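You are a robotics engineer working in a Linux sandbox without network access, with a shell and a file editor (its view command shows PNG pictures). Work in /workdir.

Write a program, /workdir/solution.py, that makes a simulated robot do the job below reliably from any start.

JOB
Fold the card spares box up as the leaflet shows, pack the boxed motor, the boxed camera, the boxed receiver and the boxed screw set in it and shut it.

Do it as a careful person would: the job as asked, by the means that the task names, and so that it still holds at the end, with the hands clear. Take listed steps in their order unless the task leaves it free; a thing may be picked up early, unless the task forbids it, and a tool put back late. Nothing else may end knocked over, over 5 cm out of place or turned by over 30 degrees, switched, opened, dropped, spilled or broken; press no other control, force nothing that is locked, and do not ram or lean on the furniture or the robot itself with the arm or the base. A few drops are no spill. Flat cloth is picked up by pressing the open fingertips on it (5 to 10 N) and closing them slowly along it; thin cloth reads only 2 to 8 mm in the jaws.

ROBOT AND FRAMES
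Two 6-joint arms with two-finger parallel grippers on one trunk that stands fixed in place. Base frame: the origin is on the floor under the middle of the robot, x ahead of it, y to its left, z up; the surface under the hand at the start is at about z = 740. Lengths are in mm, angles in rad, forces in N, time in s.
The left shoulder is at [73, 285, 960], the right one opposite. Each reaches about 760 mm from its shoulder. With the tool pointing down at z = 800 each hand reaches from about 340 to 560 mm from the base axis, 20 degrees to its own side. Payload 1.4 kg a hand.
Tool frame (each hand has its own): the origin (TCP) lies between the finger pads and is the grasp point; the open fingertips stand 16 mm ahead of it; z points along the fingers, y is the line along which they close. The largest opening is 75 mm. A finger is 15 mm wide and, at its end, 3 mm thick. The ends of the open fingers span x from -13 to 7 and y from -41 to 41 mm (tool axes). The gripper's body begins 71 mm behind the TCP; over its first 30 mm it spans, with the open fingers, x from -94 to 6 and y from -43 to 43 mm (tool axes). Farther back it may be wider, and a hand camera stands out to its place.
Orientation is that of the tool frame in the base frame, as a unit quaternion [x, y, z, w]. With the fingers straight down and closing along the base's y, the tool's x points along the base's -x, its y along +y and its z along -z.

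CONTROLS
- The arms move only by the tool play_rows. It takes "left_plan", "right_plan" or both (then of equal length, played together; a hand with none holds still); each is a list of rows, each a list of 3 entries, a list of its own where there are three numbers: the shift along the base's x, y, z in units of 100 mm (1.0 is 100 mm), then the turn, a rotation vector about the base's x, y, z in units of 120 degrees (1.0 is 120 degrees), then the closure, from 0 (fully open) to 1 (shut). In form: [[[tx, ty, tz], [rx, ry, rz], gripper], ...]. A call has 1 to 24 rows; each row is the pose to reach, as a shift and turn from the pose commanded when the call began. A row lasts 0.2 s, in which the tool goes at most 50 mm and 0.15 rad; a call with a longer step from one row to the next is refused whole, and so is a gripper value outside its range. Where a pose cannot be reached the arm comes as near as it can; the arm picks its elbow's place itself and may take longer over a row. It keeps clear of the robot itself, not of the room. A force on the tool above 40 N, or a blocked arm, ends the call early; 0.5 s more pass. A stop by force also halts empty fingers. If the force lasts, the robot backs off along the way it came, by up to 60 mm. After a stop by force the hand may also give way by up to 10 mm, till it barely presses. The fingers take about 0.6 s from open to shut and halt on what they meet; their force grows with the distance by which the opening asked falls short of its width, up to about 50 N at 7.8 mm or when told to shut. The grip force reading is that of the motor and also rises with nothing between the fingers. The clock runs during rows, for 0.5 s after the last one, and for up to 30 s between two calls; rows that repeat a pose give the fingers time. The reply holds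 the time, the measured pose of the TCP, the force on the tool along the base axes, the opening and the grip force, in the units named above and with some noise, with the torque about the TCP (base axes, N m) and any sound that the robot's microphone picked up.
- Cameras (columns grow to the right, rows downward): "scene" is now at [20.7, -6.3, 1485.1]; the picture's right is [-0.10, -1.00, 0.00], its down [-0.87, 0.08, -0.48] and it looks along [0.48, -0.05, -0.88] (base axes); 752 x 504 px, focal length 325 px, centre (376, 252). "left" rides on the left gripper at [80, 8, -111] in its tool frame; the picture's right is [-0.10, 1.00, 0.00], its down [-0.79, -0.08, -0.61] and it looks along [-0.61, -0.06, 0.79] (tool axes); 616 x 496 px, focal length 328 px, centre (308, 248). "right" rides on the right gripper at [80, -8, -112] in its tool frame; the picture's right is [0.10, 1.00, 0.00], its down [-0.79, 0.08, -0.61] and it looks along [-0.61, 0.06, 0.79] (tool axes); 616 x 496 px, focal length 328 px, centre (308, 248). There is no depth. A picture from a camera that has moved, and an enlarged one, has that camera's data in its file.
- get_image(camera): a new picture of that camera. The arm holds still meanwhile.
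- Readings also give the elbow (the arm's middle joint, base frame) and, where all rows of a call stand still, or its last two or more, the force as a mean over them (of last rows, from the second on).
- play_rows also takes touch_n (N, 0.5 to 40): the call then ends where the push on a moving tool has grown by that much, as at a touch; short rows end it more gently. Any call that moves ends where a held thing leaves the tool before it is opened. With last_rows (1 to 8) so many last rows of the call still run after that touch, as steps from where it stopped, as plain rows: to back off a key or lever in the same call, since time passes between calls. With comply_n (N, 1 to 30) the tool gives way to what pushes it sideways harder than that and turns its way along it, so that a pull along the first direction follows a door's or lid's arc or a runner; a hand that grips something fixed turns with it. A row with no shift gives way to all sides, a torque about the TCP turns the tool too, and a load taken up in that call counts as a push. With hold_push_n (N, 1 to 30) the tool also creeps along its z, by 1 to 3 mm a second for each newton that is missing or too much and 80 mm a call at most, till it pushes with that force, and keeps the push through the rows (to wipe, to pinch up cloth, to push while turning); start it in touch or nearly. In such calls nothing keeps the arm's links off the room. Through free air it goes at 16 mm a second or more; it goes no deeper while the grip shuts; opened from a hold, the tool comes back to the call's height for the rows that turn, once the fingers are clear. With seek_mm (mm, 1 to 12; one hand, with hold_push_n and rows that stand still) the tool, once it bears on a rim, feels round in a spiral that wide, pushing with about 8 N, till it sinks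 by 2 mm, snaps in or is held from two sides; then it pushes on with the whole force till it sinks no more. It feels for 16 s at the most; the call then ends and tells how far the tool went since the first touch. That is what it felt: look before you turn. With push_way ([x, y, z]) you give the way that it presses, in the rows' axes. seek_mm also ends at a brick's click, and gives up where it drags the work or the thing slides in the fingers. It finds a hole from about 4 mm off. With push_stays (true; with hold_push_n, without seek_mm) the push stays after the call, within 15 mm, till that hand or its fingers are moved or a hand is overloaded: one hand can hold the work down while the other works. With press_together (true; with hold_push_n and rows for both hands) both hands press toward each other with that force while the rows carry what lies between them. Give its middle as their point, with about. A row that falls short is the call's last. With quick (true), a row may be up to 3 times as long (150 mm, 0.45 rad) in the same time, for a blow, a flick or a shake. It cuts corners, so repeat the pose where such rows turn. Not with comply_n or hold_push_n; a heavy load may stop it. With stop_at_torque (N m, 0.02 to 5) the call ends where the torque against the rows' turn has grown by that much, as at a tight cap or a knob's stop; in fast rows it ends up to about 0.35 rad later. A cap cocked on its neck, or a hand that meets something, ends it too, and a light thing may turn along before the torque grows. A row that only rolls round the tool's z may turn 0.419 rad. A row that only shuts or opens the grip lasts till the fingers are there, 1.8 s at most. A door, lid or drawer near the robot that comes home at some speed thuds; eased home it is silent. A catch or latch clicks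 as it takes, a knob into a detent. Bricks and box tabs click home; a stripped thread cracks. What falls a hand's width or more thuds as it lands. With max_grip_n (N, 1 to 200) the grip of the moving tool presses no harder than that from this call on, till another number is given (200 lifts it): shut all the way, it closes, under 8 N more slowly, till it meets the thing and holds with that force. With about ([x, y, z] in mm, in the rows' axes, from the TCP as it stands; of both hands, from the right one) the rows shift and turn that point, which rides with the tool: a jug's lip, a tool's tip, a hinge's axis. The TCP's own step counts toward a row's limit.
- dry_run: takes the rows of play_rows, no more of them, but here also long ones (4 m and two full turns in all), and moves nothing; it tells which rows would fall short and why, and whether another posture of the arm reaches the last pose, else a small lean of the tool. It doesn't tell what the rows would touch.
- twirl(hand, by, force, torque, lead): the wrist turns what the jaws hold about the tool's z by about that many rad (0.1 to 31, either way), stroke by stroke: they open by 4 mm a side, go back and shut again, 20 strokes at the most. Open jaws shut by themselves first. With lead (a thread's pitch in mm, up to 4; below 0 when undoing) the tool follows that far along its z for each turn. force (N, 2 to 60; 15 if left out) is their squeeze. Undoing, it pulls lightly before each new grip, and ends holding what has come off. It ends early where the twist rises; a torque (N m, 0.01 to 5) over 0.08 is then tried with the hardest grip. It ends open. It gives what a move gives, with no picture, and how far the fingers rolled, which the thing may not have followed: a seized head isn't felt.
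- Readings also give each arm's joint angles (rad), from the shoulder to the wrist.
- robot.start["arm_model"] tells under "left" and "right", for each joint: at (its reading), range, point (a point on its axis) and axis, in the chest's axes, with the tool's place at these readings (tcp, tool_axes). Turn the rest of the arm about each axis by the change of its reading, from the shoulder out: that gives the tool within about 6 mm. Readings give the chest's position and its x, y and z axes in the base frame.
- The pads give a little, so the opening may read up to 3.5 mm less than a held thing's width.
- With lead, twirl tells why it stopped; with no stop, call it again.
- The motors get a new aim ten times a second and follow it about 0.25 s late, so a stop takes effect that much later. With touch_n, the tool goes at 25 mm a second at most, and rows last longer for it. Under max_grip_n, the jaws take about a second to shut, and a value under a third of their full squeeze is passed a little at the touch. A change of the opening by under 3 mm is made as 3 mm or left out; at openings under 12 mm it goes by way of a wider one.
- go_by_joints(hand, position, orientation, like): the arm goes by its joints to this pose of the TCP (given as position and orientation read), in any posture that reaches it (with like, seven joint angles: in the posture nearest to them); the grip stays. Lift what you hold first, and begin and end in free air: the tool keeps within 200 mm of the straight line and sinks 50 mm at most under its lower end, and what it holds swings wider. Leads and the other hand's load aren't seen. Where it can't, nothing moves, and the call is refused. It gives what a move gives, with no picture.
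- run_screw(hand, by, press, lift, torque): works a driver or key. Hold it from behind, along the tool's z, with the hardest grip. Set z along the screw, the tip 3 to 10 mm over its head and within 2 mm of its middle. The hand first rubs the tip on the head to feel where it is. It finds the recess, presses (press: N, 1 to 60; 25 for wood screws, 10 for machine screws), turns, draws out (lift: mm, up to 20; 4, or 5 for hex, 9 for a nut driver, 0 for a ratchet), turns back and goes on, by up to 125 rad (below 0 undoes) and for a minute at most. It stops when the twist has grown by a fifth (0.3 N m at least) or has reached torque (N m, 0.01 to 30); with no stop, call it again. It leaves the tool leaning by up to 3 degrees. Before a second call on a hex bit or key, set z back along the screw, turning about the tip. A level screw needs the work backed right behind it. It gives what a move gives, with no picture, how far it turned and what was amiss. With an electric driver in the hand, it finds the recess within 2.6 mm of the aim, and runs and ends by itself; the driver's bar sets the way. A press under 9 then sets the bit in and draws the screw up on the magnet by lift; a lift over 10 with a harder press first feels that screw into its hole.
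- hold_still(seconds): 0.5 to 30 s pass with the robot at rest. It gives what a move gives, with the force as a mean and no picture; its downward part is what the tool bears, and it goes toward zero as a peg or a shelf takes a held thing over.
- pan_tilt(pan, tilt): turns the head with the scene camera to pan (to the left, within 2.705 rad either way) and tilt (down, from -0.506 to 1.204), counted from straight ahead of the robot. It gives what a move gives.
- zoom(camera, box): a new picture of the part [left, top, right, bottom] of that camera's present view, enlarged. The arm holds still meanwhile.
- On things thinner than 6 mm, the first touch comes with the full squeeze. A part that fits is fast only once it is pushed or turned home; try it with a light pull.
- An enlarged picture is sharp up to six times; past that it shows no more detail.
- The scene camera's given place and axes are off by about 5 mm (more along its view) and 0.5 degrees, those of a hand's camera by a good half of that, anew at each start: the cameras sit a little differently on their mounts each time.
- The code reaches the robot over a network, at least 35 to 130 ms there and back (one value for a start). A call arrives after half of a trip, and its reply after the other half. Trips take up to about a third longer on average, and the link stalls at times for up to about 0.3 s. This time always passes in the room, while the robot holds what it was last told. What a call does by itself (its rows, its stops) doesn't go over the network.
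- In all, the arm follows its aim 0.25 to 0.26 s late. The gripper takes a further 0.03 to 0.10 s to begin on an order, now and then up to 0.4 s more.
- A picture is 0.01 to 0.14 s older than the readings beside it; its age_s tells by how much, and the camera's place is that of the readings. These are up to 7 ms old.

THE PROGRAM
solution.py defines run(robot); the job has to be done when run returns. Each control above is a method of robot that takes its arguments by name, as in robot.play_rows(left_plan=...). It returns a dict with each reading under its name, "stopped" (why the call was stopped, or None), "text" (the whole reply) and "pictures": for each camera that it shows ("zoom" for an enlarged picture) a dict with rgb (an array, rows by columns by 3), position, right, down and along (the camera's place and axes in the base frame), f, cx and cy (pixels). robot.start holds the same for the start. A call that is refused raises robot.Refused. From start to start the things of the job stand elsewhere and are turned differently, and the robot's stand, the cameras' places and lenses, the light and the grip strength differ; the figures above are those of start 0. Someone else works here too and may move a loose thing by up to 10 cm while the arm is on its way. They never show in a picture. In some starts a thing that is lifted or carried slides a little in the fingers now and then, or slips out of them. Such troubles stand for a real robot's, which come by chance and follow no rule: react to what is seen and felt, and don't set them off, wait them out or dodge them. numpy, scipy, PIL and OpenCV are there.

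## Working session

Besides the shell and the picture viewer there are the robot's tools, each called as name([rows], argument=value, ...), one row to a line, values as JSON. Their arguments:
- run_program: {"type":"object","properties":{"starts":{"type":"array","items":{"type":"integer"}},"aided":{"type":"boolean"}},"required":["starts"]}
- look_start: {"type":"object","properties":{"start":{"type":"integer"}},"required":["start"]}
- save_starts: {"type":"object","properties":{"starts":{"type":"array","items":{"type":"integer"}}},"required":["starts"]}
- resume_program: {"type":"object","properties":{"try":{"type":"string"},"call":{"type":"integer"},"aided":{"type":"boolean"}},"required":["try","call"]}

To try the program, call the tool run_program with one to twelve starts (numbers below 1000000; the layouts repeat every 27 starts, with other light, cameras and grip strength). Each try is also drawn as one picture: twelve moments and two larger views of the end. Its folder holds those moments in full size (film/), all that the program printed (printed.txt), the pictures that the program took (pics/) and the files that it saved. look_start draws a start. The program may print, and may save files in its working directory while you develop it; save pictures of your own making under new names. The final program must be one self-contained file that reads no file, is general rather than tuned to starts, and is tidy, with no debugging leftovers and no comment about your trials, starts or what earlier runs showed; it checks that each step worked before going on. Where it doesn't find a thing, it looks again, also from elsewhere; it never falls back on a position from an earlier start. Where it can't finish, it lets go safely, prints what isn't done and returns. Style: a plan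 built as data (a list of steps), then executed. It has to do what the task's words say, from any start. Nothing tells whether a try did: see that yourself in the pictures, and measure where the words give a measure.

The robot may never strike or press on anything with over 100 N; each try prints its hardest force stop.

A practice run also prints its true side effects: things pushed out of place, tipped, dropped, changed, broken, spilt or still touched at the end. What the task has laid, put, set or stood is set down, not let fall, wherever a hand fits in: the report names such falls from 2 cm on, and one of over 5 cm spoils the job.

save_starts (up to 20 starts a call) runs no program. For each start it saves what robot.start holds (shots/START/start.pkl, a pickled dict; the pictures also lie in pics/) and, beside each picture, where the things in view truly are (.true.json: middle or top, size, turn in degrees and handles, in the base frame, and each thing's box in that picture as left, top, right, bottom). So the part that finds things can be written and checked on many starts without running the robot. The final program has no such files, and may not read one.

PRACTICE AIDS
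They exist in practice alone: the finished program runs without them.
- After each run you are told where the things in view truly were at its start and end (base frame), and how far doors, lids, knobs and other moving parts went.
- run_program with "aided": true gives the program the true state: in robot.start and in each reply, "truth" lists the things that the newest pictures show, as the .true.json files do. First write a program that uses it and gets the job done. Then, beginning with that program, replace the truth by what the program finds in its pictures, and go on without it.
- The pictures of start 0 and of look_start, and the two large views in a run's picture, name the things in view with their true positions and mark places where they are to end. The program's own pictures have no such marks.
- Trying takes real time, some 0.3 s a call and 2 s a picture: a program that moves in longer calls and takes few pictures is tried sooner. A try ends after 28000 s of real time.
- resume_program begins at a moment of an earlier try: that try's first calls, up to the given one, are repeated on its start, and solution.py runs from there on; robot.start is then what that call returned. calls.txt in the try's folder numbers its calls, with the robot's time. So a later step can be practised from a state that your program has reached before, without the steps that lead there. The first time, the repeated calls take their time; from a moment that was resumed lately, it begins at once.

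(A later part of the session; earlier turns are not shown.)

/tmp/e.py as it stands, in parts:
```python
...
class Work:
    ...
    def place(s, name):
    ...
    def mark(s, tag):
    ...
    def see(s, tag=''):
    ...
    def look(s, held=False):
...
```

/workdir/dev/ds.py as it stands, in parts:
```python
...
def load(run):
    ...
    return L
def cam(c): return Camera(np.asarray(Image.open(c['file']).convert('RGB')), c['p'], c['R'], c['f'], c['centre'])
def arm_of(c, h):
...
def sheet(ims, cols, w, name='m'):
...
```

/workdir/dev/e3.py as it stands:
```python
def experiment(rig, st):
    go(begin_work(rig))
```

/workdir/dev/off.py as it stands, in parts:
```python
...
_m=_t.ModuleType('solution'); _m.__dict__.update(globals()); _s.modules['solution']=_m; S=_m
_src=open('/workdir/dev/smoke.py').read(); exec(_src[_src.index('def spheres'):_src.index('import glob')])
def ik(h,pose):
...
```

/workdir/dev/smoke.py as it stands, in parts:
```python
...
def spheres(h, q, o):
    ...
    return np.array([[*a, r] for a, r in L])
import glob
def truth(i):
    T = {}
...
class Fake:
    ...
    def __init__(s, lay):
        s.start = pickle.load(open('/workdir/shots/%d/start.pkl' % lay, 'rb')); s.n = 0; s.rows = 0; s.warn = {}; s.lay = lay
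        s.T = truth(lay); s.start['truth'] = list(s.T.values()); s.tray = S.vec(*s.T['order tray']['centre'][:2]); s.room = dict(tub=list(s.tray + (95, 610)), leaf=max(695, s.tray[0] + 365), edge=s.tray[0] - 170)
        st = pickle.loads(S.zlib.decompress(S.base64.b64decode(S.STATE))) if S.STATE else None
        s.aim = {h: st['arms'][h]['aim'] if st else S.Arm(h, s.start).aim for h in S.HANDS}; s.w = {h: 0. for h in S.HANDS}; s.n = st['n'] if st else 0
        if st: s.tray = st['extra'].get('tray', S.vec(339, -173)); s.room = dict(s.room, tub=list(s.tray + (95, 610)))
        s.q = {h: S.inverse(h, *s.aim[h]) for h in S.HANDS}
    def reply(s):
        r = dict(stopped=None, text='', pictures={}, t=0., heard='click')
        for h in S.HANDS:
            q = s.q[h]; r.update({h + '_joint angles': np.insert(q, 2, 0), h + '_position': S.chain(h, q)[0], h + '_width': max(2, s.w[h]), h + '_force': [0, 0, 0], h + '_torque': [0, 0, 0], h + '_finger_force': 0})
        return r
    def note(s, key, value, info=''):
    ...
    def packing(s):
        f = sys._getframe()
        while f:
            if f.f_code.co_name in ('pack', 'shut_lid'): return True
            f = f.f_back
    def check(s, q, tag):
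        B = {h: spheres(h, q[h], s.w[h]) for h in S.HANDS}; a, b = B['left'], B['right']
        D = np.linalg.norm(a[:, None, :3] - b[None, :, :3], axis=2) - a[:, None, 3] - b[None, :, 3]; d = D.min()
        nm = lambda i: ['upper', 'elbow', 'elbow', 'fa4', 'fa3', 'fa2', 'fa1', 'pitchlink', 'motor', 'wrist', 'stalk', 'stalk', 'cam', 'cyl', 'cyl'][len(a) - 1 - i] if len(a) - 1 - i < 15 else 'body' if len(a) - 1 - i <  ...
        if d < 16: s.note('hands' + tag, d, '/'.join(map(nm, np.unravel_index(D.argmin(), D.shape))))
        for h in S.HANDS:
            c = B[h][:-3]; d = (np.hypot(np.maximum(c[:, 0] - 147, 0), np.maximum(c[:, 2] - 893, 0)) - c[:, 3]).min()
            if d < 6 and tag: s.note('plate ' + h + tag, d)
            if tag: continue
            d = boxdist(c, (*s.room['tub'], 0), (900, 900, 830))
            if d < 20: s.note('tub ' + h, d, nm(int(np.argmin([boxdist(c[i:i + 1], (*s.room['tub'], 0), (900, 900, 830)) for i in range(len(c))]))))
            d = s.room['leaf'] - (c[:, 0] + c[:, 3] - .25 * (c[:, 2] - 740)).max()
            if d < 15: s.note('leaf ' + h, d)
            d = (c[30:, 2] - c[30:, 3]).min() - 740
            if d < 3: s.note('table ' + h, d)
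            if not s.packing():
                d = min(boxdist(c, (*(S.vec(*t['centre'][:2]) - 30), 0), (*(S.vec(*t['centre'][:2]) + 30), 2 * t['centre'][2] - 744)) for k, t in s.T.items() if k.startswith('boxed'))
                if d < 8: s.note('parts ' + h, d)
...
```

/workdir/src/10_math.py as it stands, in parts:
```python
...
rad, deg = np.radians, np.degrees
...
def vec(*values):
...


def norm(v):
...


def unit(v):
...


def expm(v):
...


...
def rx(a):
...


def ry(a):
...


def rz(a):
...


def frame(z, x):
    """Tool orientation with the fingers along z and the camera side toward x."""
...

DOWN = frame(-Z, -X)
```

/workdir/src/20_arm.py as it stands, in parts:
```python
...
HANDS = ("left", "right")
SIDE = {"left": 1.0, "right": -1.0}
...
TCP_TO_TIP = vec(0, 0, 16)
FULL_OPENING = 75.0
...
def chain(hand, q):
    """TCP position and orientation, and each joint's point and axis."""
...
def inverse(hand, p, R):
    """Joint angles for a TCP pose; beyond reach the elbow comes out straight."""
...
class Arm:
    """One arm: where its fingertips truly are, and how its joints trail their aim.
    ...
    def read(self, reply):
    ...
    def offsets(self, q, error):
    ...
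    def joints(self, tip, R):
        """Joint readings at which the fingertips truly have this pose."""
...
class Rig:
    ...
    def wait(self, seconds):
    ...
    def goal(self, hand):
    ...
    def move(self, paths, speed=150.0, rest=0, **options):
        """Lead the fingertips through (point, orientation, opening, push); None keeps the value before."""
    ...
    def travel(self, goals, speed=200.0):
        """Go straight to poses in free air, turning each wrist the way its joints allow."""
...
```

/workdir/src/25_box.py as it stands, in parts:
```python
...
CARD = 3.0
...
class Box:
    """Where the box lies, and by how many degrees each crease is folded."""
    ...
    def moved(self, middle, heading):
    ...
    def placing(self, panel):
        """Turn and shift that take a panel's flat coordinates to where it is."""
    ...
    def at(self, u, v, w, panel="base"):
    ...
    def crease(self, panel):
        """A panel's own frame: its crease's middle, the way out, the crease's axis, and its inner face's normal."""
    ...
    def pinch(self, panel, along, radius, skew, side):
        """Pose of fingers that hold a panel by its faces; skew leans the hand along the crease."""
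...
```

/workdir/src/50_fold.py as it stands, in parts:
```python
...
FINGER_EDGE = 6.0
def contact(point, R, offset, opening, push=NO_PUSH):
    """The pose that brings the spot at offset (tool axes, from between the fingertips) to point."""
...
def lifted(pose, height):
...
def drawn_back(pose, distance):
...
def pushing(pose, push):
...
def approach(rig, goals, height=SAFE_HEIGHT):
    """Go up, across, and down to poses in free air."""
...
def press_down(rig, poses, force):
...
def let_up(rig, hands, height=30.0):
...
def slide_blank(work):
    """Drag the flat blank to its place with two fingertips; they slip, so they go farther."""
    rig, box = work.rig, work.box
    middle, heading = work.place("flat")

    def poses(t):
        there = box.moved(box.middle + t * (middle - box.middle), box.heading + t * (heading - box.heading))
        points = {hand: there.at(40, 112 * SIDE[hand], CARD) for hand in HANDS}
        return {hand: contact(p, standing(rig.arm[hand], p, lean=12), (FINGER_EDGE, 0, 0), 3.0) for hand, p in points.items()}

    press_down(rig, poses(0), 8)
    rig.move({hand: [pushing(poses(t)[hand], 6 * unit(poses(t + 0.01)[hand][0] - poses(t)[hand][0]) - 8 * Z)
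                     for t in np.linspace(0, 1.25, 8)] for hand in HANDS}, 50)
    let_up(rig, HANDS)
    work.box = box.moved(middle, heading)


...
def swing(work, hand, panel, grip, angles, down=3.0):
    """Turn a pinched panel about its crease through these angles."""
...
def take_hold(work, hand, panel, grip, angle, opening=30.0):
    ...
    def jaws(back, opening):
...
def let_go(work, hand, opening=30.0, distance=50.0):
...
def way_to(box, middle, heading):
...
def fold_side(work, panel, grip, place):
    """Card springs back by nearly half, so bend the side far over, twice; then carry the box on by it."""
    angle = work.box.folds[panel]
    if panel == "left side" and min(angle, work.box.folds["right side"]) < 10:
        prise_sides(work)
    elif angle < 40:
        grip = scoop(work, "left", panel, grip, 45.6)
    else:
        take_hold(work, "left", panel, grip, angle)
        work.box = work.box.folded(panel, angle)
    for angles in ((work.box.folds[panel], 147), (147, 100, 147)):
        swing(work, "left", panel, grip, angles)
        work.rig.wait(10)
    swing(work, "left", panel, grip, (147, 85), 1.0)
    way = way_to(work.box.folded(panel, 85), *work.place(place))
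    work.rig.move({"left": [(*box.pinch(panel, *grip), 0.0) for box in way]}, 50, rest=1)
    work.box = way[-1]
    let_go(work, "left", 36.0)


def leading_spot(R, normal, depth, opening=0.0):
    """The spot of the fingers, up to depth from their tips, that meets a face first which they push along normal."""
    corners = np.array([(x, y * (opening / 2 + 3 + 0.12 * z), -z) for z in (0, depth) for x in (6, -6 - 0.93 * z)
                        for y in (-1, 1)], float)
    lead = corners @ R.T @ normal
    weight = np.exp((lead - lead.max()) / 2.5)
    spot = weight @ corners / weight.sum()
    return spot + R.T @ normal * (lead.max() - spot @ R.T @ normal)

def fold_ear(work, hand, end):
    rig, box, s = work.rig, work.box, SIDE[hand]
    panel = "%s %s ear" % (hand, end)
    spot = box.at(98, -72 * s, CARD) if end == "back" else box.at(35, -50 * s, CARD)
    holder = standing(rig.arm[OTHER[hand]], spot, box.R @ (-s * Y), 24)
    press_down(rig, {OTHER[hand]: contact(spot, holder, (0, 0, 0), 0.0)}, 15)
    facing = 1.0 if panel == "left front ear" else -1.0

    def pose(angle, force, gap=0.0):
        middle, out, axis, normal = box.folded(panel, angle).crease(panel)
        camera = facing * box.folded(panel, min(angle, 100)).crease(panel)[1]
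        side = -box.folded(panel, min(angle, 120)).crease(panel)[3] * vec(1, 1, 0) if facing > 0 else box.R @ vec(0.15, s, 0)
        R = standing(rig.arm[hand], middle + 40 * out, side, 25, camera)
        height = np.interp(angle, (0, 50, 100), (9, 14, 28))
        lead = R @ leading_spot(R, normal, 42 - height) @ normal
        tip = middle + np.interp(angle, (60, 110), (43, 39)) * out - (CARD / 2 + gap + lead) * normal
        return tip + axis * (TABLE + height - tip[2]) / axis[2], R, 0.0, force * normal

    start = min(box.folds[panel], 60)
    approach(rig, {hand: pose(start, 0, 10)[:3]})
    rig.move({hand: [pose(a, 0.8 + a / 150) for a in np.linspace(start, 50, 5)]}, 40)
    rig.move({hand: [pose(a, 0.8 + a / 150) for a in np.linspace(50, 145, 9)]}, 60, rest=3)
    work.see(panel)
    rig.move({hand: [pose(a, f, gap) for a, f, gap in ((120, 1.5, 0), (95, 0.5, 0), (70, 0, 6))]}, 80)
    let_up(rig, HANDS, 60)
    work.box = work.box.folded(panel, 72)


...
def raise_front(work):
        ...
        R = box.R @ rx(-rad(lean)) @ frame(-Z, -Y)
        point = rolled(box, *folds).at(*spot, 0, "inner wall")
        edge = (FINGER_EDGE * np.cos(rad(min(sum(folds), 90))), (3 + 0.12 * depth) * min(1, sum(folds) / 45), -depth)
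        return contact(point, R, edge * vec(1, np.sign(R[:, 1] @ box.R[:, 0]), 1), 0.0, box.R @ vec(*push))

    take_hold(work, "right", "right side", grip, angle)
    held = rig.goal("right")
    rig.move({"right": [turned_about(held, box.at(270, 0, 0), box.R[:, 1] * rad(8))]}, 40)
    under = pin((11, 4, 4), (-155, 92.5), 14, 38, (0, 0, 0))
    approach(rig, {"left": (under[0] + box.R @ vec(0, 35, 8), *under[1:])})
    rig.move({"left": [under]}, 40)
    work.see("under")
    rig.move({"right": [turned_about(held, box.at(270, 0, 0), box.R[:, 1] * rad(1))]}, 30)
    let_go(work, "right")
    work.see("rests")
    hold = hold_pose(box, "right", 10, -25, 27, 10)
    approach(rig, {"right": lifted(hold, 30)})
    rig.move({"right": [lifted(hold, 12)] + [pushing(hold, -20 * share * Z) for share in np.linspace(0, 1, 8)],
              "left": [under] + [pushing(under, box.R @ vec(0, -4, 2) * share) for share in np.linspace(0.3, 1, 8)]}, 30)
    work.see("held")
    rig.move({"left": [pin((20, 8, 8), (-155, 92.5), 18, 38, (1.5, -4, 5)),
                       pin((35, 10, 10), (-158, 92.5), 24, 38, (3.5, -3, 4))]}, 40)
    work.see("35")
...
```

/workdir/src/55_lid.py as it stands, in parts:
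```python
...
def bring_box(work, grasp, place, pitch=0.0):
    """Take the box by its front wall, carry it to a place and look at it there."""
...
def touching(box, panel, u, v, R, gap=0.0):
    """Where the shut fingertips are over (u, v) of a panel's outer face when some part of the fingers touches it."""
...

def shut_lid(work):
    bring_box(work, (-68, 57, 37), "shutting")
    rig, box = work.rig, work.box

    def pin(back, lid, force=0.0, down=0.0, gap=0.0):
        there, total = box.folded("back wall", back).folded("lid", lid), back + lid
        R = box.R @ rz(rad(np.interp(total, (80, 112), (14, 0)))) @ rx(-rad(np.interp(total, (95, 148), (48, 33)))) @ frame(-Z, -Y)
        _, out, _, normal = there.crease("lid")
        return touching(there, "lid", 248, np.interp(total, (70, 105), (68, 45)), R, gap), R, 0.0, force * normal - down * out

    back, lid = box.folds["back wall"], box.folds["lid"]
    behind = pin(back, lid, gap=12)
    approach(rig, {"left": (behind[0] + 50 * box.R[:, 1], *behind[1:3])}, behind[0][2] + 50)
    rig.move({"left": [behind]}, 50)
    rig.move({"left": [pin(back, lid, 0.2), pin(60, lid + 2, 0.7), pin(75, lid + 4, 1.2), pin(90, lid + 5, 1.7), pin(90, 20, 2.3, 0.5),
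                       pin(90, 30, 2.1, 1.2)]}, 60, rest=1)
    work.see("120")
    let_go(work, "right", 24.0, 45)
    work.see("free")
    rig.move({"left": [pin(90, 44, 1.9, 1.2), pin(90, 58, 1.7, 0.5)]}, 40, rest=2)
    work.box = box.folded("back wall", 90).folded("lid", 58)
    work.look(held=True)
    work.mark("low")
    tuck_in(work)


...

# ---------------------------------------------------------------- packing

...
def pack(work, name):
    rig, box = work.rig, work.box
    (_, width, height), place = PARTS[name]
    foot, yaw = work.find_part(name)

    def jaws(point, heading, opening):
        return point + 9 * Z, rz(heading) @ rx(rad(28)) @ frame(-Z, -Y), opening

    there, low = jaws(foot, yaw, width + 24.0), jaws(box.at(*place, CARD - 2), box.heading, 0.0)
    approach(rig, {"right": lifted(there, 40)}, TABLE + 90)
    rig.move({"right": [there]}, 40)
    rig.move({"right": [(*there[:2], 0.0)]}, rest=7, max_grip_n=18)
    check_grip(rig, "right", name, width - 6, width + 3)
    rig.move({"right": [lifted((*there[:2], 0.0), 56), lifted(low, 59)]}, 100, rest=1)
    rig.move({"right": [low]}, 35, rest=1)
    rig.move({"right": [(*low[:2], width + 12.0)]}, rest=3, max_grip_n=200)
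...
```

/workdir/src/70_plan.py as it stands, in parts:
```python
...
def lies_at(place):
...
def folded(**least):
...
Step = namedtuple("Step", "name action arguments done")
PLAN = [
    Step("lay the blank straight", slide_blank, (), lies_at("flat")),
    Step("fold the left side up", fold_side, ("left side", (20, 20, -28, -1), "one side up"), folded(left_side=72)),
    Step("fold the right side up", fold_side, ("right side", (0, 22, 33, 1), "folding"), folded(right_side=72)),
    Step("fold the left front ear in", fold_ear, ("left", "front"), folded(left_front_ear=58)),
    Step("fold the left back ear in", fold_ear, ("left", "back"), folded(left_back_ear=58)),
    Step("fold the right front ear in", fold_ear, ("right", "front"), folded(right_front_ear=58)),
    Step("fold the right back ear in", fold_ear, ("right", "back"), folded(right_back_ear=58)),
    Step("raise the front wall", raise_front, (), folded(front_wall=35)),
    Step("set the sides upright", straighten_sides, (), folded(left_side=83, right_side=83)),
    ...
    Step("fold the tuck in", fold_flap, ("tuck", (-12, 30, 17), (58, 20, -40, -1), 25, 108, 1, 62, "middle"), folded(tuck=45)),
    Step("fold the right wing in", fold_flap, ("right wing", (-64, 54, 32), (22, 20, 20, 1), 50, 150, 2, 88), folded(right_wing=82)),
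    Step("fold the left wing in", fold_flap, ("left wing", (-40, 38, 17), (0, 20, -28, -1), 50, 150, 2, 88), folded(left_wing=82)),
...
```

```bash
cd /workdir
cat > /tmp/a.py <<'E'
exec(open('/workdir/dev/ds.py').read())
ims=[]
for run in ('055_start20','055_start0','055_start21'):
    L=load('/workdir/keep/055/'+run)
    cs=[c for c in L['cams'] if 'truth' in c][:4 if run.endswith('20') else 3 if run.endswith('0') else 2]
    if run.endswith('20'): ims=[cam(c).rgb for c in cs]
    for a,b in zip(cs,cs[1:]):
        print(run,'box',a['truth'][0],deg(a['truth'][1]).round(1),'->',b['truth'][0],deg(b['truth'][1]).round(1))
        B0=Box(*a['truth'][:2]);B1=Box(*b['truth'][:2])
        for r in L['log']:
            if a['n']<r['n']<b['n'] and 'left_position' in r:
                s=''
                for h in HANDS:
                    ar=arm_of(a,h); ar.read(r); ar.strained=ar.q; p=ar.pose()[0]
                    if p[2]<752: s+=' %s %s in0 %s in1 %s F%s'%(h[0],p.round(),(B0.R.T@(p-B0.at(0,0,0))).round()[:2],(B1.R.T@(p-B1.at(0,0,0))).round()[:2],ar.force.round())
                if s: print('  ',r['n'],s)
sheet(ims,2,640)
E
python3 /tmp/a.py
```

```text
055_start20 box [357.  85.] 25.0 -> [318.8  69.5] 11.4
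   48  l [351. 202. 745.] in0 [ 43. 109.] in1 [ 57. 124.] F[-0.  1. 13.] r [441.   4. 743.] in0 [  41. -109.] in1 [106. -88.] F[2. 1. 9.]
   49  l [465. 156. 746.] in0 [128.  19.] in1 [160.  56.] F[-5.  2.  3.] r [355. -37. 744.] in0 [ -53. -110.] in1 [  15. -112.] F[5. 2. 7.]
055_start20 box [318.8  69.5] 11.4 -> [320.7  62.4] 11.7
   62  l [339. 185. 745.] in0 [ 43. 109.] in1 [ 43. 116.] F[-0. -0. 10.] r [382. -30. 743.] in0 [  42. -110.] in1 [  41. -103.] F[1. 1. 9.]
   63  l [481. 176. 747.] in0 [180.  73.] in1 [180.  79.] F[-4.  0.  1.] r [403.   0. 745.] in0 [ 69. -84.] in1 [ 68. -78.] F[-2. -4.  3.]
055_start20 box [320.7  62.4] 11.7 -> [320.8  67.4] 9.6
   76  l [340. 179. 745.] in0 [ 43. 110.] in1 [ 38. 107.] F[-1.  1. 11.] r [384. -36. 743.] in0 [  42. -109.] in1 [  45. -112.] F[ 1. -0.  9.]
   77  l [478. 183. 746.] in0 [178.  86.] in1 [174.  88.] F[-5.  0.  2.] r [396.  -0. 745.] in0 [ 61. -77.] in1 [ 63. -79.] F[-0. -4.  4.]
055_start0 box [420.  49.] 22.5 -> [370.   49.4] -1.6
   46  l [416. 167. 742.] in0 [ 41. 110.] in1 [ 42. 119.] F[ 1. -1. 10.] r [500. -37. 743.] in0 [  41. -110.] in1 [133. -83.] F[-1. -2. 10.]
   47  l [479. 133. 745.] in0 [87. 55.] in1 [107.  87.] F[-4.  3.  4.] r [386. -60. 743.] in0 [-73. -88.] in1 [  19. -109.] F[7. 1. 7.]
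055_start0 box [370.   49.4] -1.6 -> [388.1  56.3] -4.9
   59  l [414. 159. 743.] in0 [ 41. 111.] in1 [ 17. 105.] F[ 2. -0. 12.] r [408. -60. 742.] in0 [  41. -109.] in1 [  30. -114.] F[ 3.  2. 12.]
   60  l [493. 158. 745.] in0 [120. 112.] in1 [ 96. 110.] F[-5.  1.  4.] r [450. -57. 745.] in0 [  83. -104.] in1 [  72. -107.] F[-5. -3.  6.]
055_start21 box [420. 202.] -10.0 -> [365.8 188.8] -9.6
   48  l [484. 305. 745.] in0 [ 45. 112.] in1 [ 97. 134.] F[-0. -0. 12.] r [440.  89. 744.] in0 [  39. -108.] in1 [ 90. -86.] F[ 2.  2. 13.]
   49  l [421. 290. 746.] in0 [-14.  87.] in1 [ 37. 109.] F[ 6.  1. 11.] r [380.  75. 745.] in0 [ -18. -132.] in1 [  33. -110.] F[6. 3. 8.]
```

View /workdir/pics/m.png

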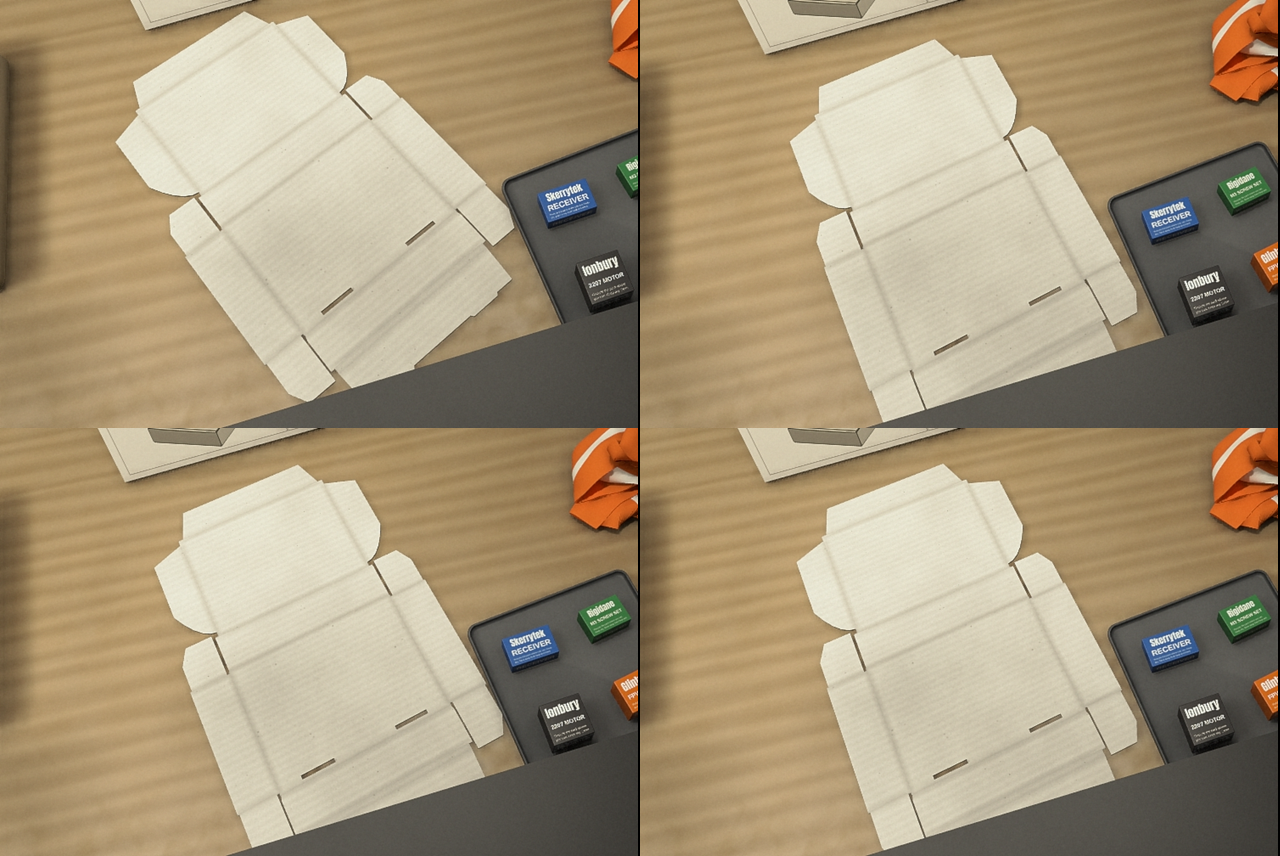

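```bash
cd /workdir && cat > /tmp/a.py <<'E'
exec(open('/workdir/dev/ds.py').read())
E={}
for d in sorted(glob.glob('/workdir/keep/05[45]/05*'))+['/workdir/keep/048_start1']:
    L=pickle.load(open(d+'/log.pkl','rb')); c=L['cams'][-1]; E[int(d.split('start')[1])]=c['error']
for k,e in E.items():
    for h in HANDS:
        a=Arm.__new__(Arm); a.hand=h; a.base=vec(60,300*SIDE[h],900); a.error=e[h]
        R=DOWN; q=a.joints(vec(350,60,750),R); p,Rn=chain(h,q)[:2]
        print(k,h[0],deg(e[h][:9]),e[h][9:12],'tip nominal-true',p+Rn@TCP_TO_TIP-vec(350,60,750),'wrist',chain(h,q)[2][4]-chain(h,inverse(h,vec(350,60,750)-R@TCP_TO_TIP,R))[2][4])
pickle.dump(E,open('/workdir/dev/errors.pkl','wb'))
# poses at which the robot refused for the body
for run in ('055_start21','055_start0','055_start23','055_start10'):
    L=load('/workdir/keep/055/'+run); import re
    ns=[int(m) for m in re.findall(r'# (\d+) \w+ hand out of reach',open('/workdir/keep/055/'+run+'/out.txt').read())]
    hs=re.findall(r'# \d+ (\w+) hand out of reach',open('/workdir/keep/055/'+run+'/out.txt').read())
    for n,h in list(zip(ns,hs))[:8]:
        r=[r for r in L['log'] if r['n']==n][0]; B={}
        for g in HANDS: B[g]=spheres(g,np.delete(np.array(r[g+'_joint angles']),2),r[g+'_width'])
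        c=B[h][:-3]; d=np.hypot(np.maximum(c[:,0]-147,0),np.maximum(c[:,2]-893,0))-c[:,3]; i=d.argmin()
        a,b=B['left'],B['right']; D=(np.linalg.norm(a[:,None,:3]-b[None,:,:3],axis=2)-a[:,None,3]-b[None,:,3]).min()
        print(run,n,h,'plate %.0f'%d[i],len(c)-i,c[i],'hands %.0f'%D)
E
python3 /tmp/a.py
```

```text
0 l [ 0.   0.1  0.7  2.3  1.1  0.3  0.1 -0.6 -1. ] [21.   2.6 -0.2] tip nominal-true [ -7.5 -10.1   0.2] wrist [-11.7  -0.6   0.9]
0 r [-0.   0.1 -0.   3.3  0.3  1.6 -0.1 -0.4 -0.8] [12.9  4.5 -3.3] tip nominal-true [-10.3  10.7   1.9] wrist [-15.2   3.4   2.9]
10 l [-0.  -0.4  1.   1.  -0.   4.   0.  -0.3  0. ] [ 4.2  3.4 -0.3] tip nominal-true [ 3.2 -6.5 -0.8] wrist [-0.2 -6.5  0. ]
10 r [-0.   0.  -0.6 -2.1 -1.4  1.8 -0.   0.4 -0.3] [-13.6  -5.2   4.1] tip nominal-true [ 7.6 -6.8 -3.2] wrist [ 8.9  3.8 -3.8]
2 l [ 0.   0.6  1.2  1.9  1.4  4.6  0.1 -1.4 -0.1] [11.5 -0.4 -0.9] tip nominal-true [ -1.4 -10.8   1.6] wrist [-4.2 -3.3  2.1]
2 r [-0.   0.2  0.4 -2.1 -3.1 -0.2 -0.8 -0.3 -0.7] [-9.5 -6.8  5. ] tip nominal-true [7.  1.3 0.9] wrist [4.  9.5 1.4]
20 l [ 0.   0.3  0.3 -5.5 -0.5 -4.2  0.2 -0.5 -0.2] [-24.4   1.7   4.4] tip nominal-true [7.5 8.9 1. ] wrist [20.8  3.  -2.9]
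20 r [-0.  -0.2  0.4  2.2 -1.1 -4.3 -0.  -0.1 -0.9] [-1.   5.  -1.2] tip nominal-true [ 5.4  9.4 -0.7] wrist [-2.3  3.5  0.9]
21 l [ 0.   0.2  0.1 -4.4  0.3 -0.6  0.1 -0.5 -1. ] [-10.1   5.8   2.8] tip nominal-true [-2.2  8.3 -0.1] wrist [10.5  3.3 -3.7]
21 r [-0.   0.5  1.3  0.3 -1.1  0.1 -0.6 -0.9 -0.9] [ 7.5 -0.1  4.8] tip nominal-true [-5.7 12.1  2.3] wrist [-10.    8.3   3.3]
23 l [ 0.  -0.4  0.9  1.7  0.6 -1.5  0.4 -0.2 -0.7] [21.6  4.1 -0.1] tip nominal-true [-10.  -12.1   1.1] wrist [-14.   -3.3   1.8]
23 r [ 0.  -0.1  0.7 -0.1  4.  -0.2 -0.3 -0.3  0.5] [7.1 8.7 2. ] tip nominal-true [-11.5   1.    3.2] wrist [ -2.4 -10.5   0.4]
1 l [-0.   0.1  0.2 -4.2 -0.1  1.   0.5 -0.3  0.6] [-17.2  16.    2.7] tip nominal-true [ 0.3 -9.4  2.3] wrist [ 10.9 -16.6  -0.8]
1 r [ 0.   0.6  0.5 -1.  -1.5 -1.3 -0.3 -1.1  0.2] [ 4.3 13.8  1.1] tip nominal-true [ -1.8 -15.3   1.7] wrist [ -2.1 -14.7   1.8]
055_start21 159 right plate 0 54 [145.   15.3 877.5   0. ] hands 163
055_start21 160 right plate 0 54 [145.1  16.9 877.7   0. ] hands 162
055_start21 161 right plate 0 54 [145.   16.6 877.5   0. ] hands 162
055_start21 162 right plate 0 54 [145.   16.6 877.5   0. ] hands 162
055_start21 184 right plate 0 54 [145.9  28.4 878.    0. ] hands 151
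055_start21 185 right plate 0 54 [146.8  30.2 878.3   0. ] hands 150
055_start21 186 right plate 0 54 [146.1  30.3 878.3   0. ] hands 150
055_start21 187 right plate 0 54 [146.5  31.1 877.7   0. ] hands 150
055_start0 295 left plate 11 14 [157.6 206.7 874.8   0. ] hands 243
055_start0 296 left plate 12 13 [159.2 221.  890.1   0. ] hands 242
055_start0 298 left plate 15 13 [161.9 220.4 882.4   0. ] hands 239
055_start0 299 left plate 16 13 [163.2 218.3 882.1   0. ] hands 237
055_start0 300 left plate 17 13 [164.1 215.5 881.7   0. ] hands 234
055_start0 301 left plate 17 13 [163.7 215.4 881.7   0. ] hands 234
055_start0 302 left plate 17 13 [163.7 215.4 881.7   0. ] hands 234
055_start23 609 right plate 6 43 [149.4   3.1 898.8   0. ] hands 65
055_start23 610 right plate 6 43 [149.4   3.2 898.9   0. ] hands 65
055_start23 670 right plate 0 54 [136.3  24.4 891.7   0. ] hands 71
055_start23 671 right plate 0 54 [136.3  24.4 891.7   0. ] hands 70
055_start23 672 right plate 0 54 [136.3  24.4 891.7   0. ] hands 74
055_start23 673 right plate 0 54 [136.3  24.4 891.7   0. ] hands 75
055_start23 674 right plate 0 54 [136.3  24.4 891.7   0. ] hands 75
055_start23 691 right plate 14 99 [161.2 -26.  884.9   0. ] hands 288
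055_start10 10 left plate 15 10 [140.9 300.5 924.6  17. ] hands 464
055_start10 11 left plate 14 10 [141.  299.3 924.3  17. ] hands 465
055_start10 12 left plate 14 10 [141.  299.3 924.3  17. ] hands 465
```

```bash
cd /workdir && python3 - <<'E'
s=open('src/50_fold.py').read()
s=s.replace('''    """Drag the flat blank to its place with two fingertips; they slip, so they go farther."""''','''    """Drag the flat blank to its place with two fingertips."""''')
s=s.replace('''    press_down(rig, poses(0), 8)
    rig.move({hand: [pushing(poses(t)[hand], 6 * unit(poses(t + 0.01)[hand][0] - poses(t)[hand][0]) - 8 * Z)
                     for t in np.linspace(0, 1.25, 8)] for hand in HANDS}, 50)
''','''    press_down(rig, poses(0), 14)
    rig.move({hand: [pushing(poses(t)[hand], 5 * unit(poses(t + 0.01)[hand][0] - poses(t)[hand][0]) - 14 * Z)
                     for t in np.linspace(0, 1.05, 8)] for hand in HANDS}, 50)
''')
s=s.replace('''    spot = box.at(98, -72 * s, CARD) if end == "back" else box.at(35, -50 * s, CARD)''','''    spot = box.at(108, -22 * s, CARD) if end == "back" else box.at(25, -40 * s, CARD)''')
s=s.replace('''        side = -box.folded(panel, min(angle, 120)).crease(panel)[3] * vec(1, 1, 0) if facing > 0 else box.R @ vec(0.15, s, 0)
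''','''        side = box.R @ vec(np.interp(angle, (10, 70), (0.85, 0.15)) if end == "front" else 0.15, s, 0)
        if facing > 0:
            side = -box.folded(panel, min(angle, 120)).crease(panel)[3] * vec(1, 1, 0)
''')
s=s.replace('''    under = pin((11, 4, 4), (-155, 92.5), 14, 38, (0, 0, 0))
''','''    under = pin((11, 4, 4), (-155, 83), 14, 38, (0, 0, 0))
''')
s=s.replace("(under[0] + box.R @ vec(0, 35, 8), *under[1:])","(under[0] + box.R @ vec(0, 45, 8), *under[1:])")
s=s.replace("box.R[:, 1] * rad(1))]}, 30)\n    let_go(work, \"right\")\n","box.R[:, 1] * rad(2))]}, 30)\n    let_go(work, \"right\")\n    box = box.moved(box.middle - box.R[:2, :2] @ vec(4, 6), box.heading)\n")
s=s.replace('''    swing(work, "left", panel, grip, (147, 85), 1.0)
    way = way_to(work.box.folded(panel, 85), *work.place(place))
    work.rig.move({"left": [(*box.pinch(panel, *grip), 0.0) for box in way]}, 50, rest=1)
    work.box = way[-1]
    let_go(work, "left", 36.0)
''','''    swing(work, "left", panel, grip, (147, 85), 1.0)
    carry_by_side(work, panel, grip, place)


def carry_by_side(work, panel, grip, place):
    way = way_to(work.box.folded(panel, 85), *work.place(place))
    work.rig.move({"left": [(*box.pinch(panel, *grip), 0.0) for box in way]}, 50, rest=1)
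    work.box = way[-1]
    let_go(work, "left", 36.0)


def set_back(work, panel, grip, place):
    take_hold(work, "left", panel, grip, work.box.folds[panel])
    carry_by_side(work, panel, grip, place)
''')
open('src/50_fold.py','w').write(s)

s=open('src/55_lid.py').read()
a=s.index('def shut_lid'); b=s.index('# ---------------------------------------------------------------- packing')
s=s[:a]+'''def lid_at(box, lid, tuck=None):
    return box.folded("back wall", 90).folded("lid", lid).folded("tuck", box.folds["tuck"] if tuck is None else tuck)


def lean_lid(work):
    """Hold the box by its front wall and push the back wall upright and the lid a third of the way over."""
    bring_box(work, (-60, 56, 37), "shutting")
    rig, box = work.rig, work.box

    def pin(back, lid, force=0.0, down=0.0, gap=0.0):
        there, total = box.folded("back wall", back).folded("lid", lid), back + lid
        R = box.R @ rz(rad(np.interp(total, (80, 112), (14, 0)))) @ rx(-rad(np.interp(total, (95, 148), (48, 33)))) @ frame(-Z, -Y)
        _, out, _, normal = there.crease("lid")
        return touching(there, "lid", 248, np.interp(total, (70, 105), (68, 45)), R, gap), R, 0.0, force * normal - down * out

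    back, lid = box.folds["back wall"], box.folds["lid"]
    behind = pin(back, lid, gap=12)
    approach(rig, {"left": (behind[0] + 50 * box.R[:, 1], *behind[1:3])}, behind[0][2] + 50)
    rig.move({"left": [behind]}, 50)
    rig.move({"left": [pin(back, lid, 0.2), pin(60, lid + 2, 0.7), pin(75, lid + 4, 1.2), pin(90, lid + 5, 1.7), pin(90, 20, 2.3, 0.5),
                       pin(90, 30, 2.1, 1.2)]}, 60, rest=1)
    work.see("120")
    let_go(work, "right", 24.0, 45)
    work.box = lid_at(box, 28)


def on_lid(box, lid, down, forward=0.0, gap=0.0):
    """The left hand's open fingertips on the lid, one at its crease: the hand's slope sets the lid's."""
    there = lid_at(box, lid)
    R = there.placing("lid")[0] @ ry(np.pi) @ rz(np.pi) @ rx(-rad(30)) @ frame(-Z, Y)
    R = there.placing("lid")[0] @ ry(np.pi) @ rx(-rad(30)) @ frame(-Z, Y)
    return contact(there.at(170.5, 4, -gap, "lid"), R, (FINGER_EDGE, 0, 0), FULL_OPENING, box.R @ vec(-forward, 0, -down))


def lower_lid(work):
    """The right hand draws the lid down by its tuck, then the left one holds it there."""
    rig, box = work.rig, work.box
    start, loose = box.folds["back wall"] + box.folds["lid"] - 90, box.folds["tuck"]

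    def thumb(lid, tuck, closing=0.0, gap=0.0):
        """On the tuck's outer face, pushing so as to bend it to this angle and to shut the lid with that moment."""
        there = lid_at(box, lid, tuck)
        levers = [np.cross(there.crease(panel)[2], there.at(287, 0, 0, "tuck") - there.crease(panel)[0]) for panel in ("tuck", "lid")]
        R = box.R @ ry(-rad(np.interp(lid, (30, 68), (20, 12)))) @ rx(rad(38)) @ frame(-Z, -Y)
        return contact(there.at(287, -24, -gap, "tuck"), R, leading_spot(R, there.crease("tuck")[3], 0), 0.0,
                       np.linalg.pinv(levers) @ vec(3.8 * (tuck - loose), closing))

    above = thumb(start, loose, 0, 20)
    rig.travel({"right": (above[0] + box.R @ vec(-10, -15, 10), *above[1:3])})
    rig.move({"right": [above, thumb(start, loose), thumb(start + 4, loose + 9, 200)]}, 30, rest=1)
    work.see("thumb")
    rig.move({"left": [lifted(drawn_back(rig.goal("left"), 25), 15)]}, 60)
    rig.travel({"left": lifted(on_lid(box, 66, 0), 75)})
    rig.move({"right": [thumb(lid, loose + 10, 210) for lid in np.linspace(start + 4, 67, 4)]}, 40)
    work.see("alone")
    rig.move({"left": [on_lid(box, 68, 0, 0, 12)] + [on_lid(box, 68, force) for force in (0, 2, 4, 6, 8, 10, 11)],
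              "right": [thumb(67, loose + 10, closing) for closing in (200, 200, 190, 170, 150, 120, 90, 60)]}, 30, rest=1)
    work.see("backed")
    rig.move({"right": [thumb(68, loose, 0, 14)]}, 30)
    work.box = lid_at(box, 69)
    work.see("held")


def tuck_in(work):
    """Sweep the tuck in with the flat of a finger, and shut the lid past it."""
    rig, box = work.rig, work.box

    def paddle(u, w, lean, push):
        R = box.R @ ry(-rad(lean)) @ rx(rad(38)) @ frame(-Z, -Y)
        return box.at(u, 8, w), R, 0.0, box.R @ vec(push, 0, 0)

    rig.move({"right": [paddle(-106, 84, -4, 0), paddle(-104, 61, -6, 0)]}, 50, rest=1)
    work.see("before")
    for stage in [(-92, 61, -6, 0.5), (-84, 61, -3, 2.5), (-74, 61, 5, 4.5), (-62, 61, 16, 6.5)]:
        rig.move({"left": [on_lid(box, 68, 11, 0.9 * stage[3])], "right": [paddle(*stage)]}, 20, rest=1)
        work.see("sweep")
    rig.move({"left": [on_lid(box, 76, 14, 6), on_lid(box, 83, 17, 5)], "right": [paddle(-65, 60, 18, 6), paddle(-70, 58, 20, 5)]}, 15, rest=2)
    work.see("in")
    free = paddle(-82, 64, 20, 0)
    rig.move({"left": [on_lid(box, 83, 17, 1), on_lid(box, 83, 17)], "right": [free, drawn_back(free, 30)]}, 30)
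    work.see("off")
    rig.move({"left": [on_lid(box, 91, 18)]}, 15, rest=2)
    work.see("home")
    rig.wait(15)
    let_up(rig, HANDS, 80)
    work.box = lid_at(box, 90, 90)


def shut_lid(work):
    lean_lid(work)
    work.look(held=True)
    work.mark("leant")
    lower_lid(work)
    work.mark("low")
    tuck_in(work)


'''+s[b:]
s=s.replace('''    R = there.placing("lid")[0] @ ry(np.pi) @ rz(np.pi) @ rx(-rad(30)) @ frame(-Z, Y)
''','')
s=s.replace('''    rig.move({"right": [lifted((*there[:2], 0.0), 56), lifted(low, 59)]}, 100, rest=1)''','''    beside = jaws(box.at(min(place[0], 10), -135, 58), box.heading, 0.0)
    rig.move({"right": [lifted((*there[:2], 0.0), 56), beside, lifted(low, 59)]}, 100, rest=1)''')
open('src/55_lid.py','w').write(s)

s=open('src/70_plan.py').read()
s=s.replace('(-64, 54, 32)','(-58, 56, 36)')
s=s.replace('''    Step("fold the left back ear in", fold_ear, ("left", "back"), folded(left_back_ear=58)),
    Step("fold the right front ear in", fold_ear, ("right", "front"), folded(right_front_ear=58)),
''','''    Step("fold the right front ear in", fold_ear, ("right", "front"), folded(right_front_ear=58)),
    Step("fold the left back ear in", fold_ear, ("left", "back"), folded(left_back_ear=58)),
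''')
s=s.replace('''    Step("raise the front wall"''','''    Step("set the box back in place", set_back, ("right side", (0, 22, 33, 1), "folding"), lies_at("folding")),
    Step("raise the front wall"''')
open('src/70_plan.py','w').write(s)

s=open('dev/smoke.py').read()
s=s.replace('''        B = {h: spheres(h, q[h], s.w[h]) for h in S.HANDS}; a, b = B['left'], B['right']
''','''        B = {h: spheres(h, q[h], s.w[h]) if tag else real(s.arms[h], q[h], s.w[h]) for h in S.HANDS}; a, b = B['left'], B['right']
''')
s=s.replace('''import glob
''','''def real(a, q, o):
    c = spheres(a.hand, q + a.offsets(q, a.error), o); c[:, :3] = a.base + (c[:, :3] - a.base) @ S.expm(a.error[6:9]).T + a.error[9:12]; return c
ERRORS = pickle.load(open('/workdir/dev/errors.pkl', 'rb'))
INIT = S.Arm.__init__
def errors(lay):
    key = int(os.environ.get('ERR', lay if lay in ERRORS else 0))
    def init(a, hand, start): INIT(a, hand, start); a.error = ERRORS[key][hand].copy() if key in ERRORS else a.error
    S.Arm.__init__ = init
import glob
''',1)
s=s.replace('''        s.q = {h: S.inverse(h, *s.aim[h]) for h in S.HANDS}
''','''        s.q = {h: S.inverse(h, *s.aim[h]) for h in S.HANDS}
        errors(lay); s.arms = {h: S.Arm(h, s.start) for h in S.HANDS}
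        if st:
            for h in S.HANDS: s.arms[h].error = st['arms'][h]['error']
''')
s=s.replace('''c = B[h][:-3]; d = (np.hypot(np.maximum(c[:, 0] - 147, 0), np.maximum(c[:, 2] - 893, 0)) - c[:, 3]).min()
            if d < 6 and tag: s.note('plate ' + h + tag, d)''','''c = B[h][:-3]; d = np.hypot(np.maximum(c[:, 0] - 147, 0), np.maximum(c[:, 2] - 893, 0)) - c[:, 3] - 14 * (c[:, 3] > 0) - 4 * (c[:, 3] == 0)
            if d.min() < 6 and tag: s.note('plate ' + h + tag, d.min(), nm(int(d.argmin())))''')
s=s.replace("if f.f_code.co_name in ('pack', 'shut_lid'): return True","if f.f_code.co_name in ('pack', 'shut_lid', 'tuck_in', 'lower_lid'): return True")
open('dev/smoke.py','w').write(s)
E
cat > /tmp/a.py <<'E'
exec(open('/workdir/dev/off.py').read())
b=Box((365,170),0.); b.folds['tuck']=56
for lid in (68,90):
    p,R,o,f=on_lid(b,lid,10); print(lid,p-b.at(0,0,0),R[:,2],R[:,0],[p+k*39*R[:,1]+6*R[:,0]-b.at(0,0,0) for k in (-1,1)])
E
python3 /tmp/a.py; time LAY="0 1 2 9 10 18 20 21 23 8" dev/go dev/e3.py
```

```text
plate left aim fold_ear:left front ear 9:-11 8:-1 10:-0 18:0 23:1 21:1 (7) cam
hands fold_ear:left back ear 0:6 10:7 18:7 20:7 9:7 2:8 (10) finger/body
hands aim fold_ear:left back ear 9:5 1:5 2:6 20:7 18:8 0:9 (10) finger/body
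hands aim fold_ear:right back ear 0:15 (1) body/finger
plate right aim raise_lid:first raise 8:-19 9:-18 0:-17 21:-13 18:-12 23:-7 (8) wrist
plate right aim fold_flap:right wing 0:-5 9:-5 8:-5 21:-2 20:1 23:2 (7) pitchlink
hands fold_flap:right wing 2:0 18:2 10:8 20:8 1:9 21:10 (10) cam/motor
hands aim shut_lid 2:1 0:2 8:2 18:2 10:2 9:2 (10) finger/finger
limit left j3 fold_side:right side:folding 1:-6 21:2 23:2 20:2 (4) [355. -25. 877.]
hands fold_flap:left wing 20:9 1:9 (2) elbow/motor
hands aim fold_flap:left wing 1:13 20:14 (2) elbow/motor
plate right aim shut_lid 8:1 21:2 23:5 1:6 (4) cam
limit left j3 shut_lid 20:-12 1:-9 (2) [410.  83. 904.]
plate left aim fold_side:right side:folding 9:-10 (1) cam
plate right aim fold_ear:right front ear 9:-3 21:2 (2) body
tub left raise_front 9:18 (1) motor
plate right aim raise_lid:second raise 8:4 9:6 (2) wrist
plate right aim pack 9:6 (1) body
limit right j2 firm_ear 10:-10 (1) [481.  38. 873.]
tub left raise_lid:first raise 10:15 21:16 (2) motor
hands aim roll_front 20:13 (1) motor/finger
limit left j2 shut_lid 20:-11 (1) [605. 181. 899.]
limit left j3 raise_lid:first raise 21:-5 (1) [563. 301. 855.]
limit left j2 raise_lid:first raise 21:1 (1) [562. 301. 795.]
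parts left fold_side:right side:folding 8:3 (1) 
smoke done 400 calls 3860 rowsTraceback (most recent call last):
  File "/tmp/a.py", line 1, in <module>
    exec(open('/workdir/dev/off.py').read())
    ~~~~^^^^^^^^^^^^^^^^^^^^^^^^^^^^^^^^^^^^
  File "<string>", line 11, in <module>
  File "<string>", line 17, in <module>
NameError: name 'pickle' is not defined. Did you forget to import 'pickle'?

real	0m54.252s
user	1m41.827s
sys	0m1.466s
```

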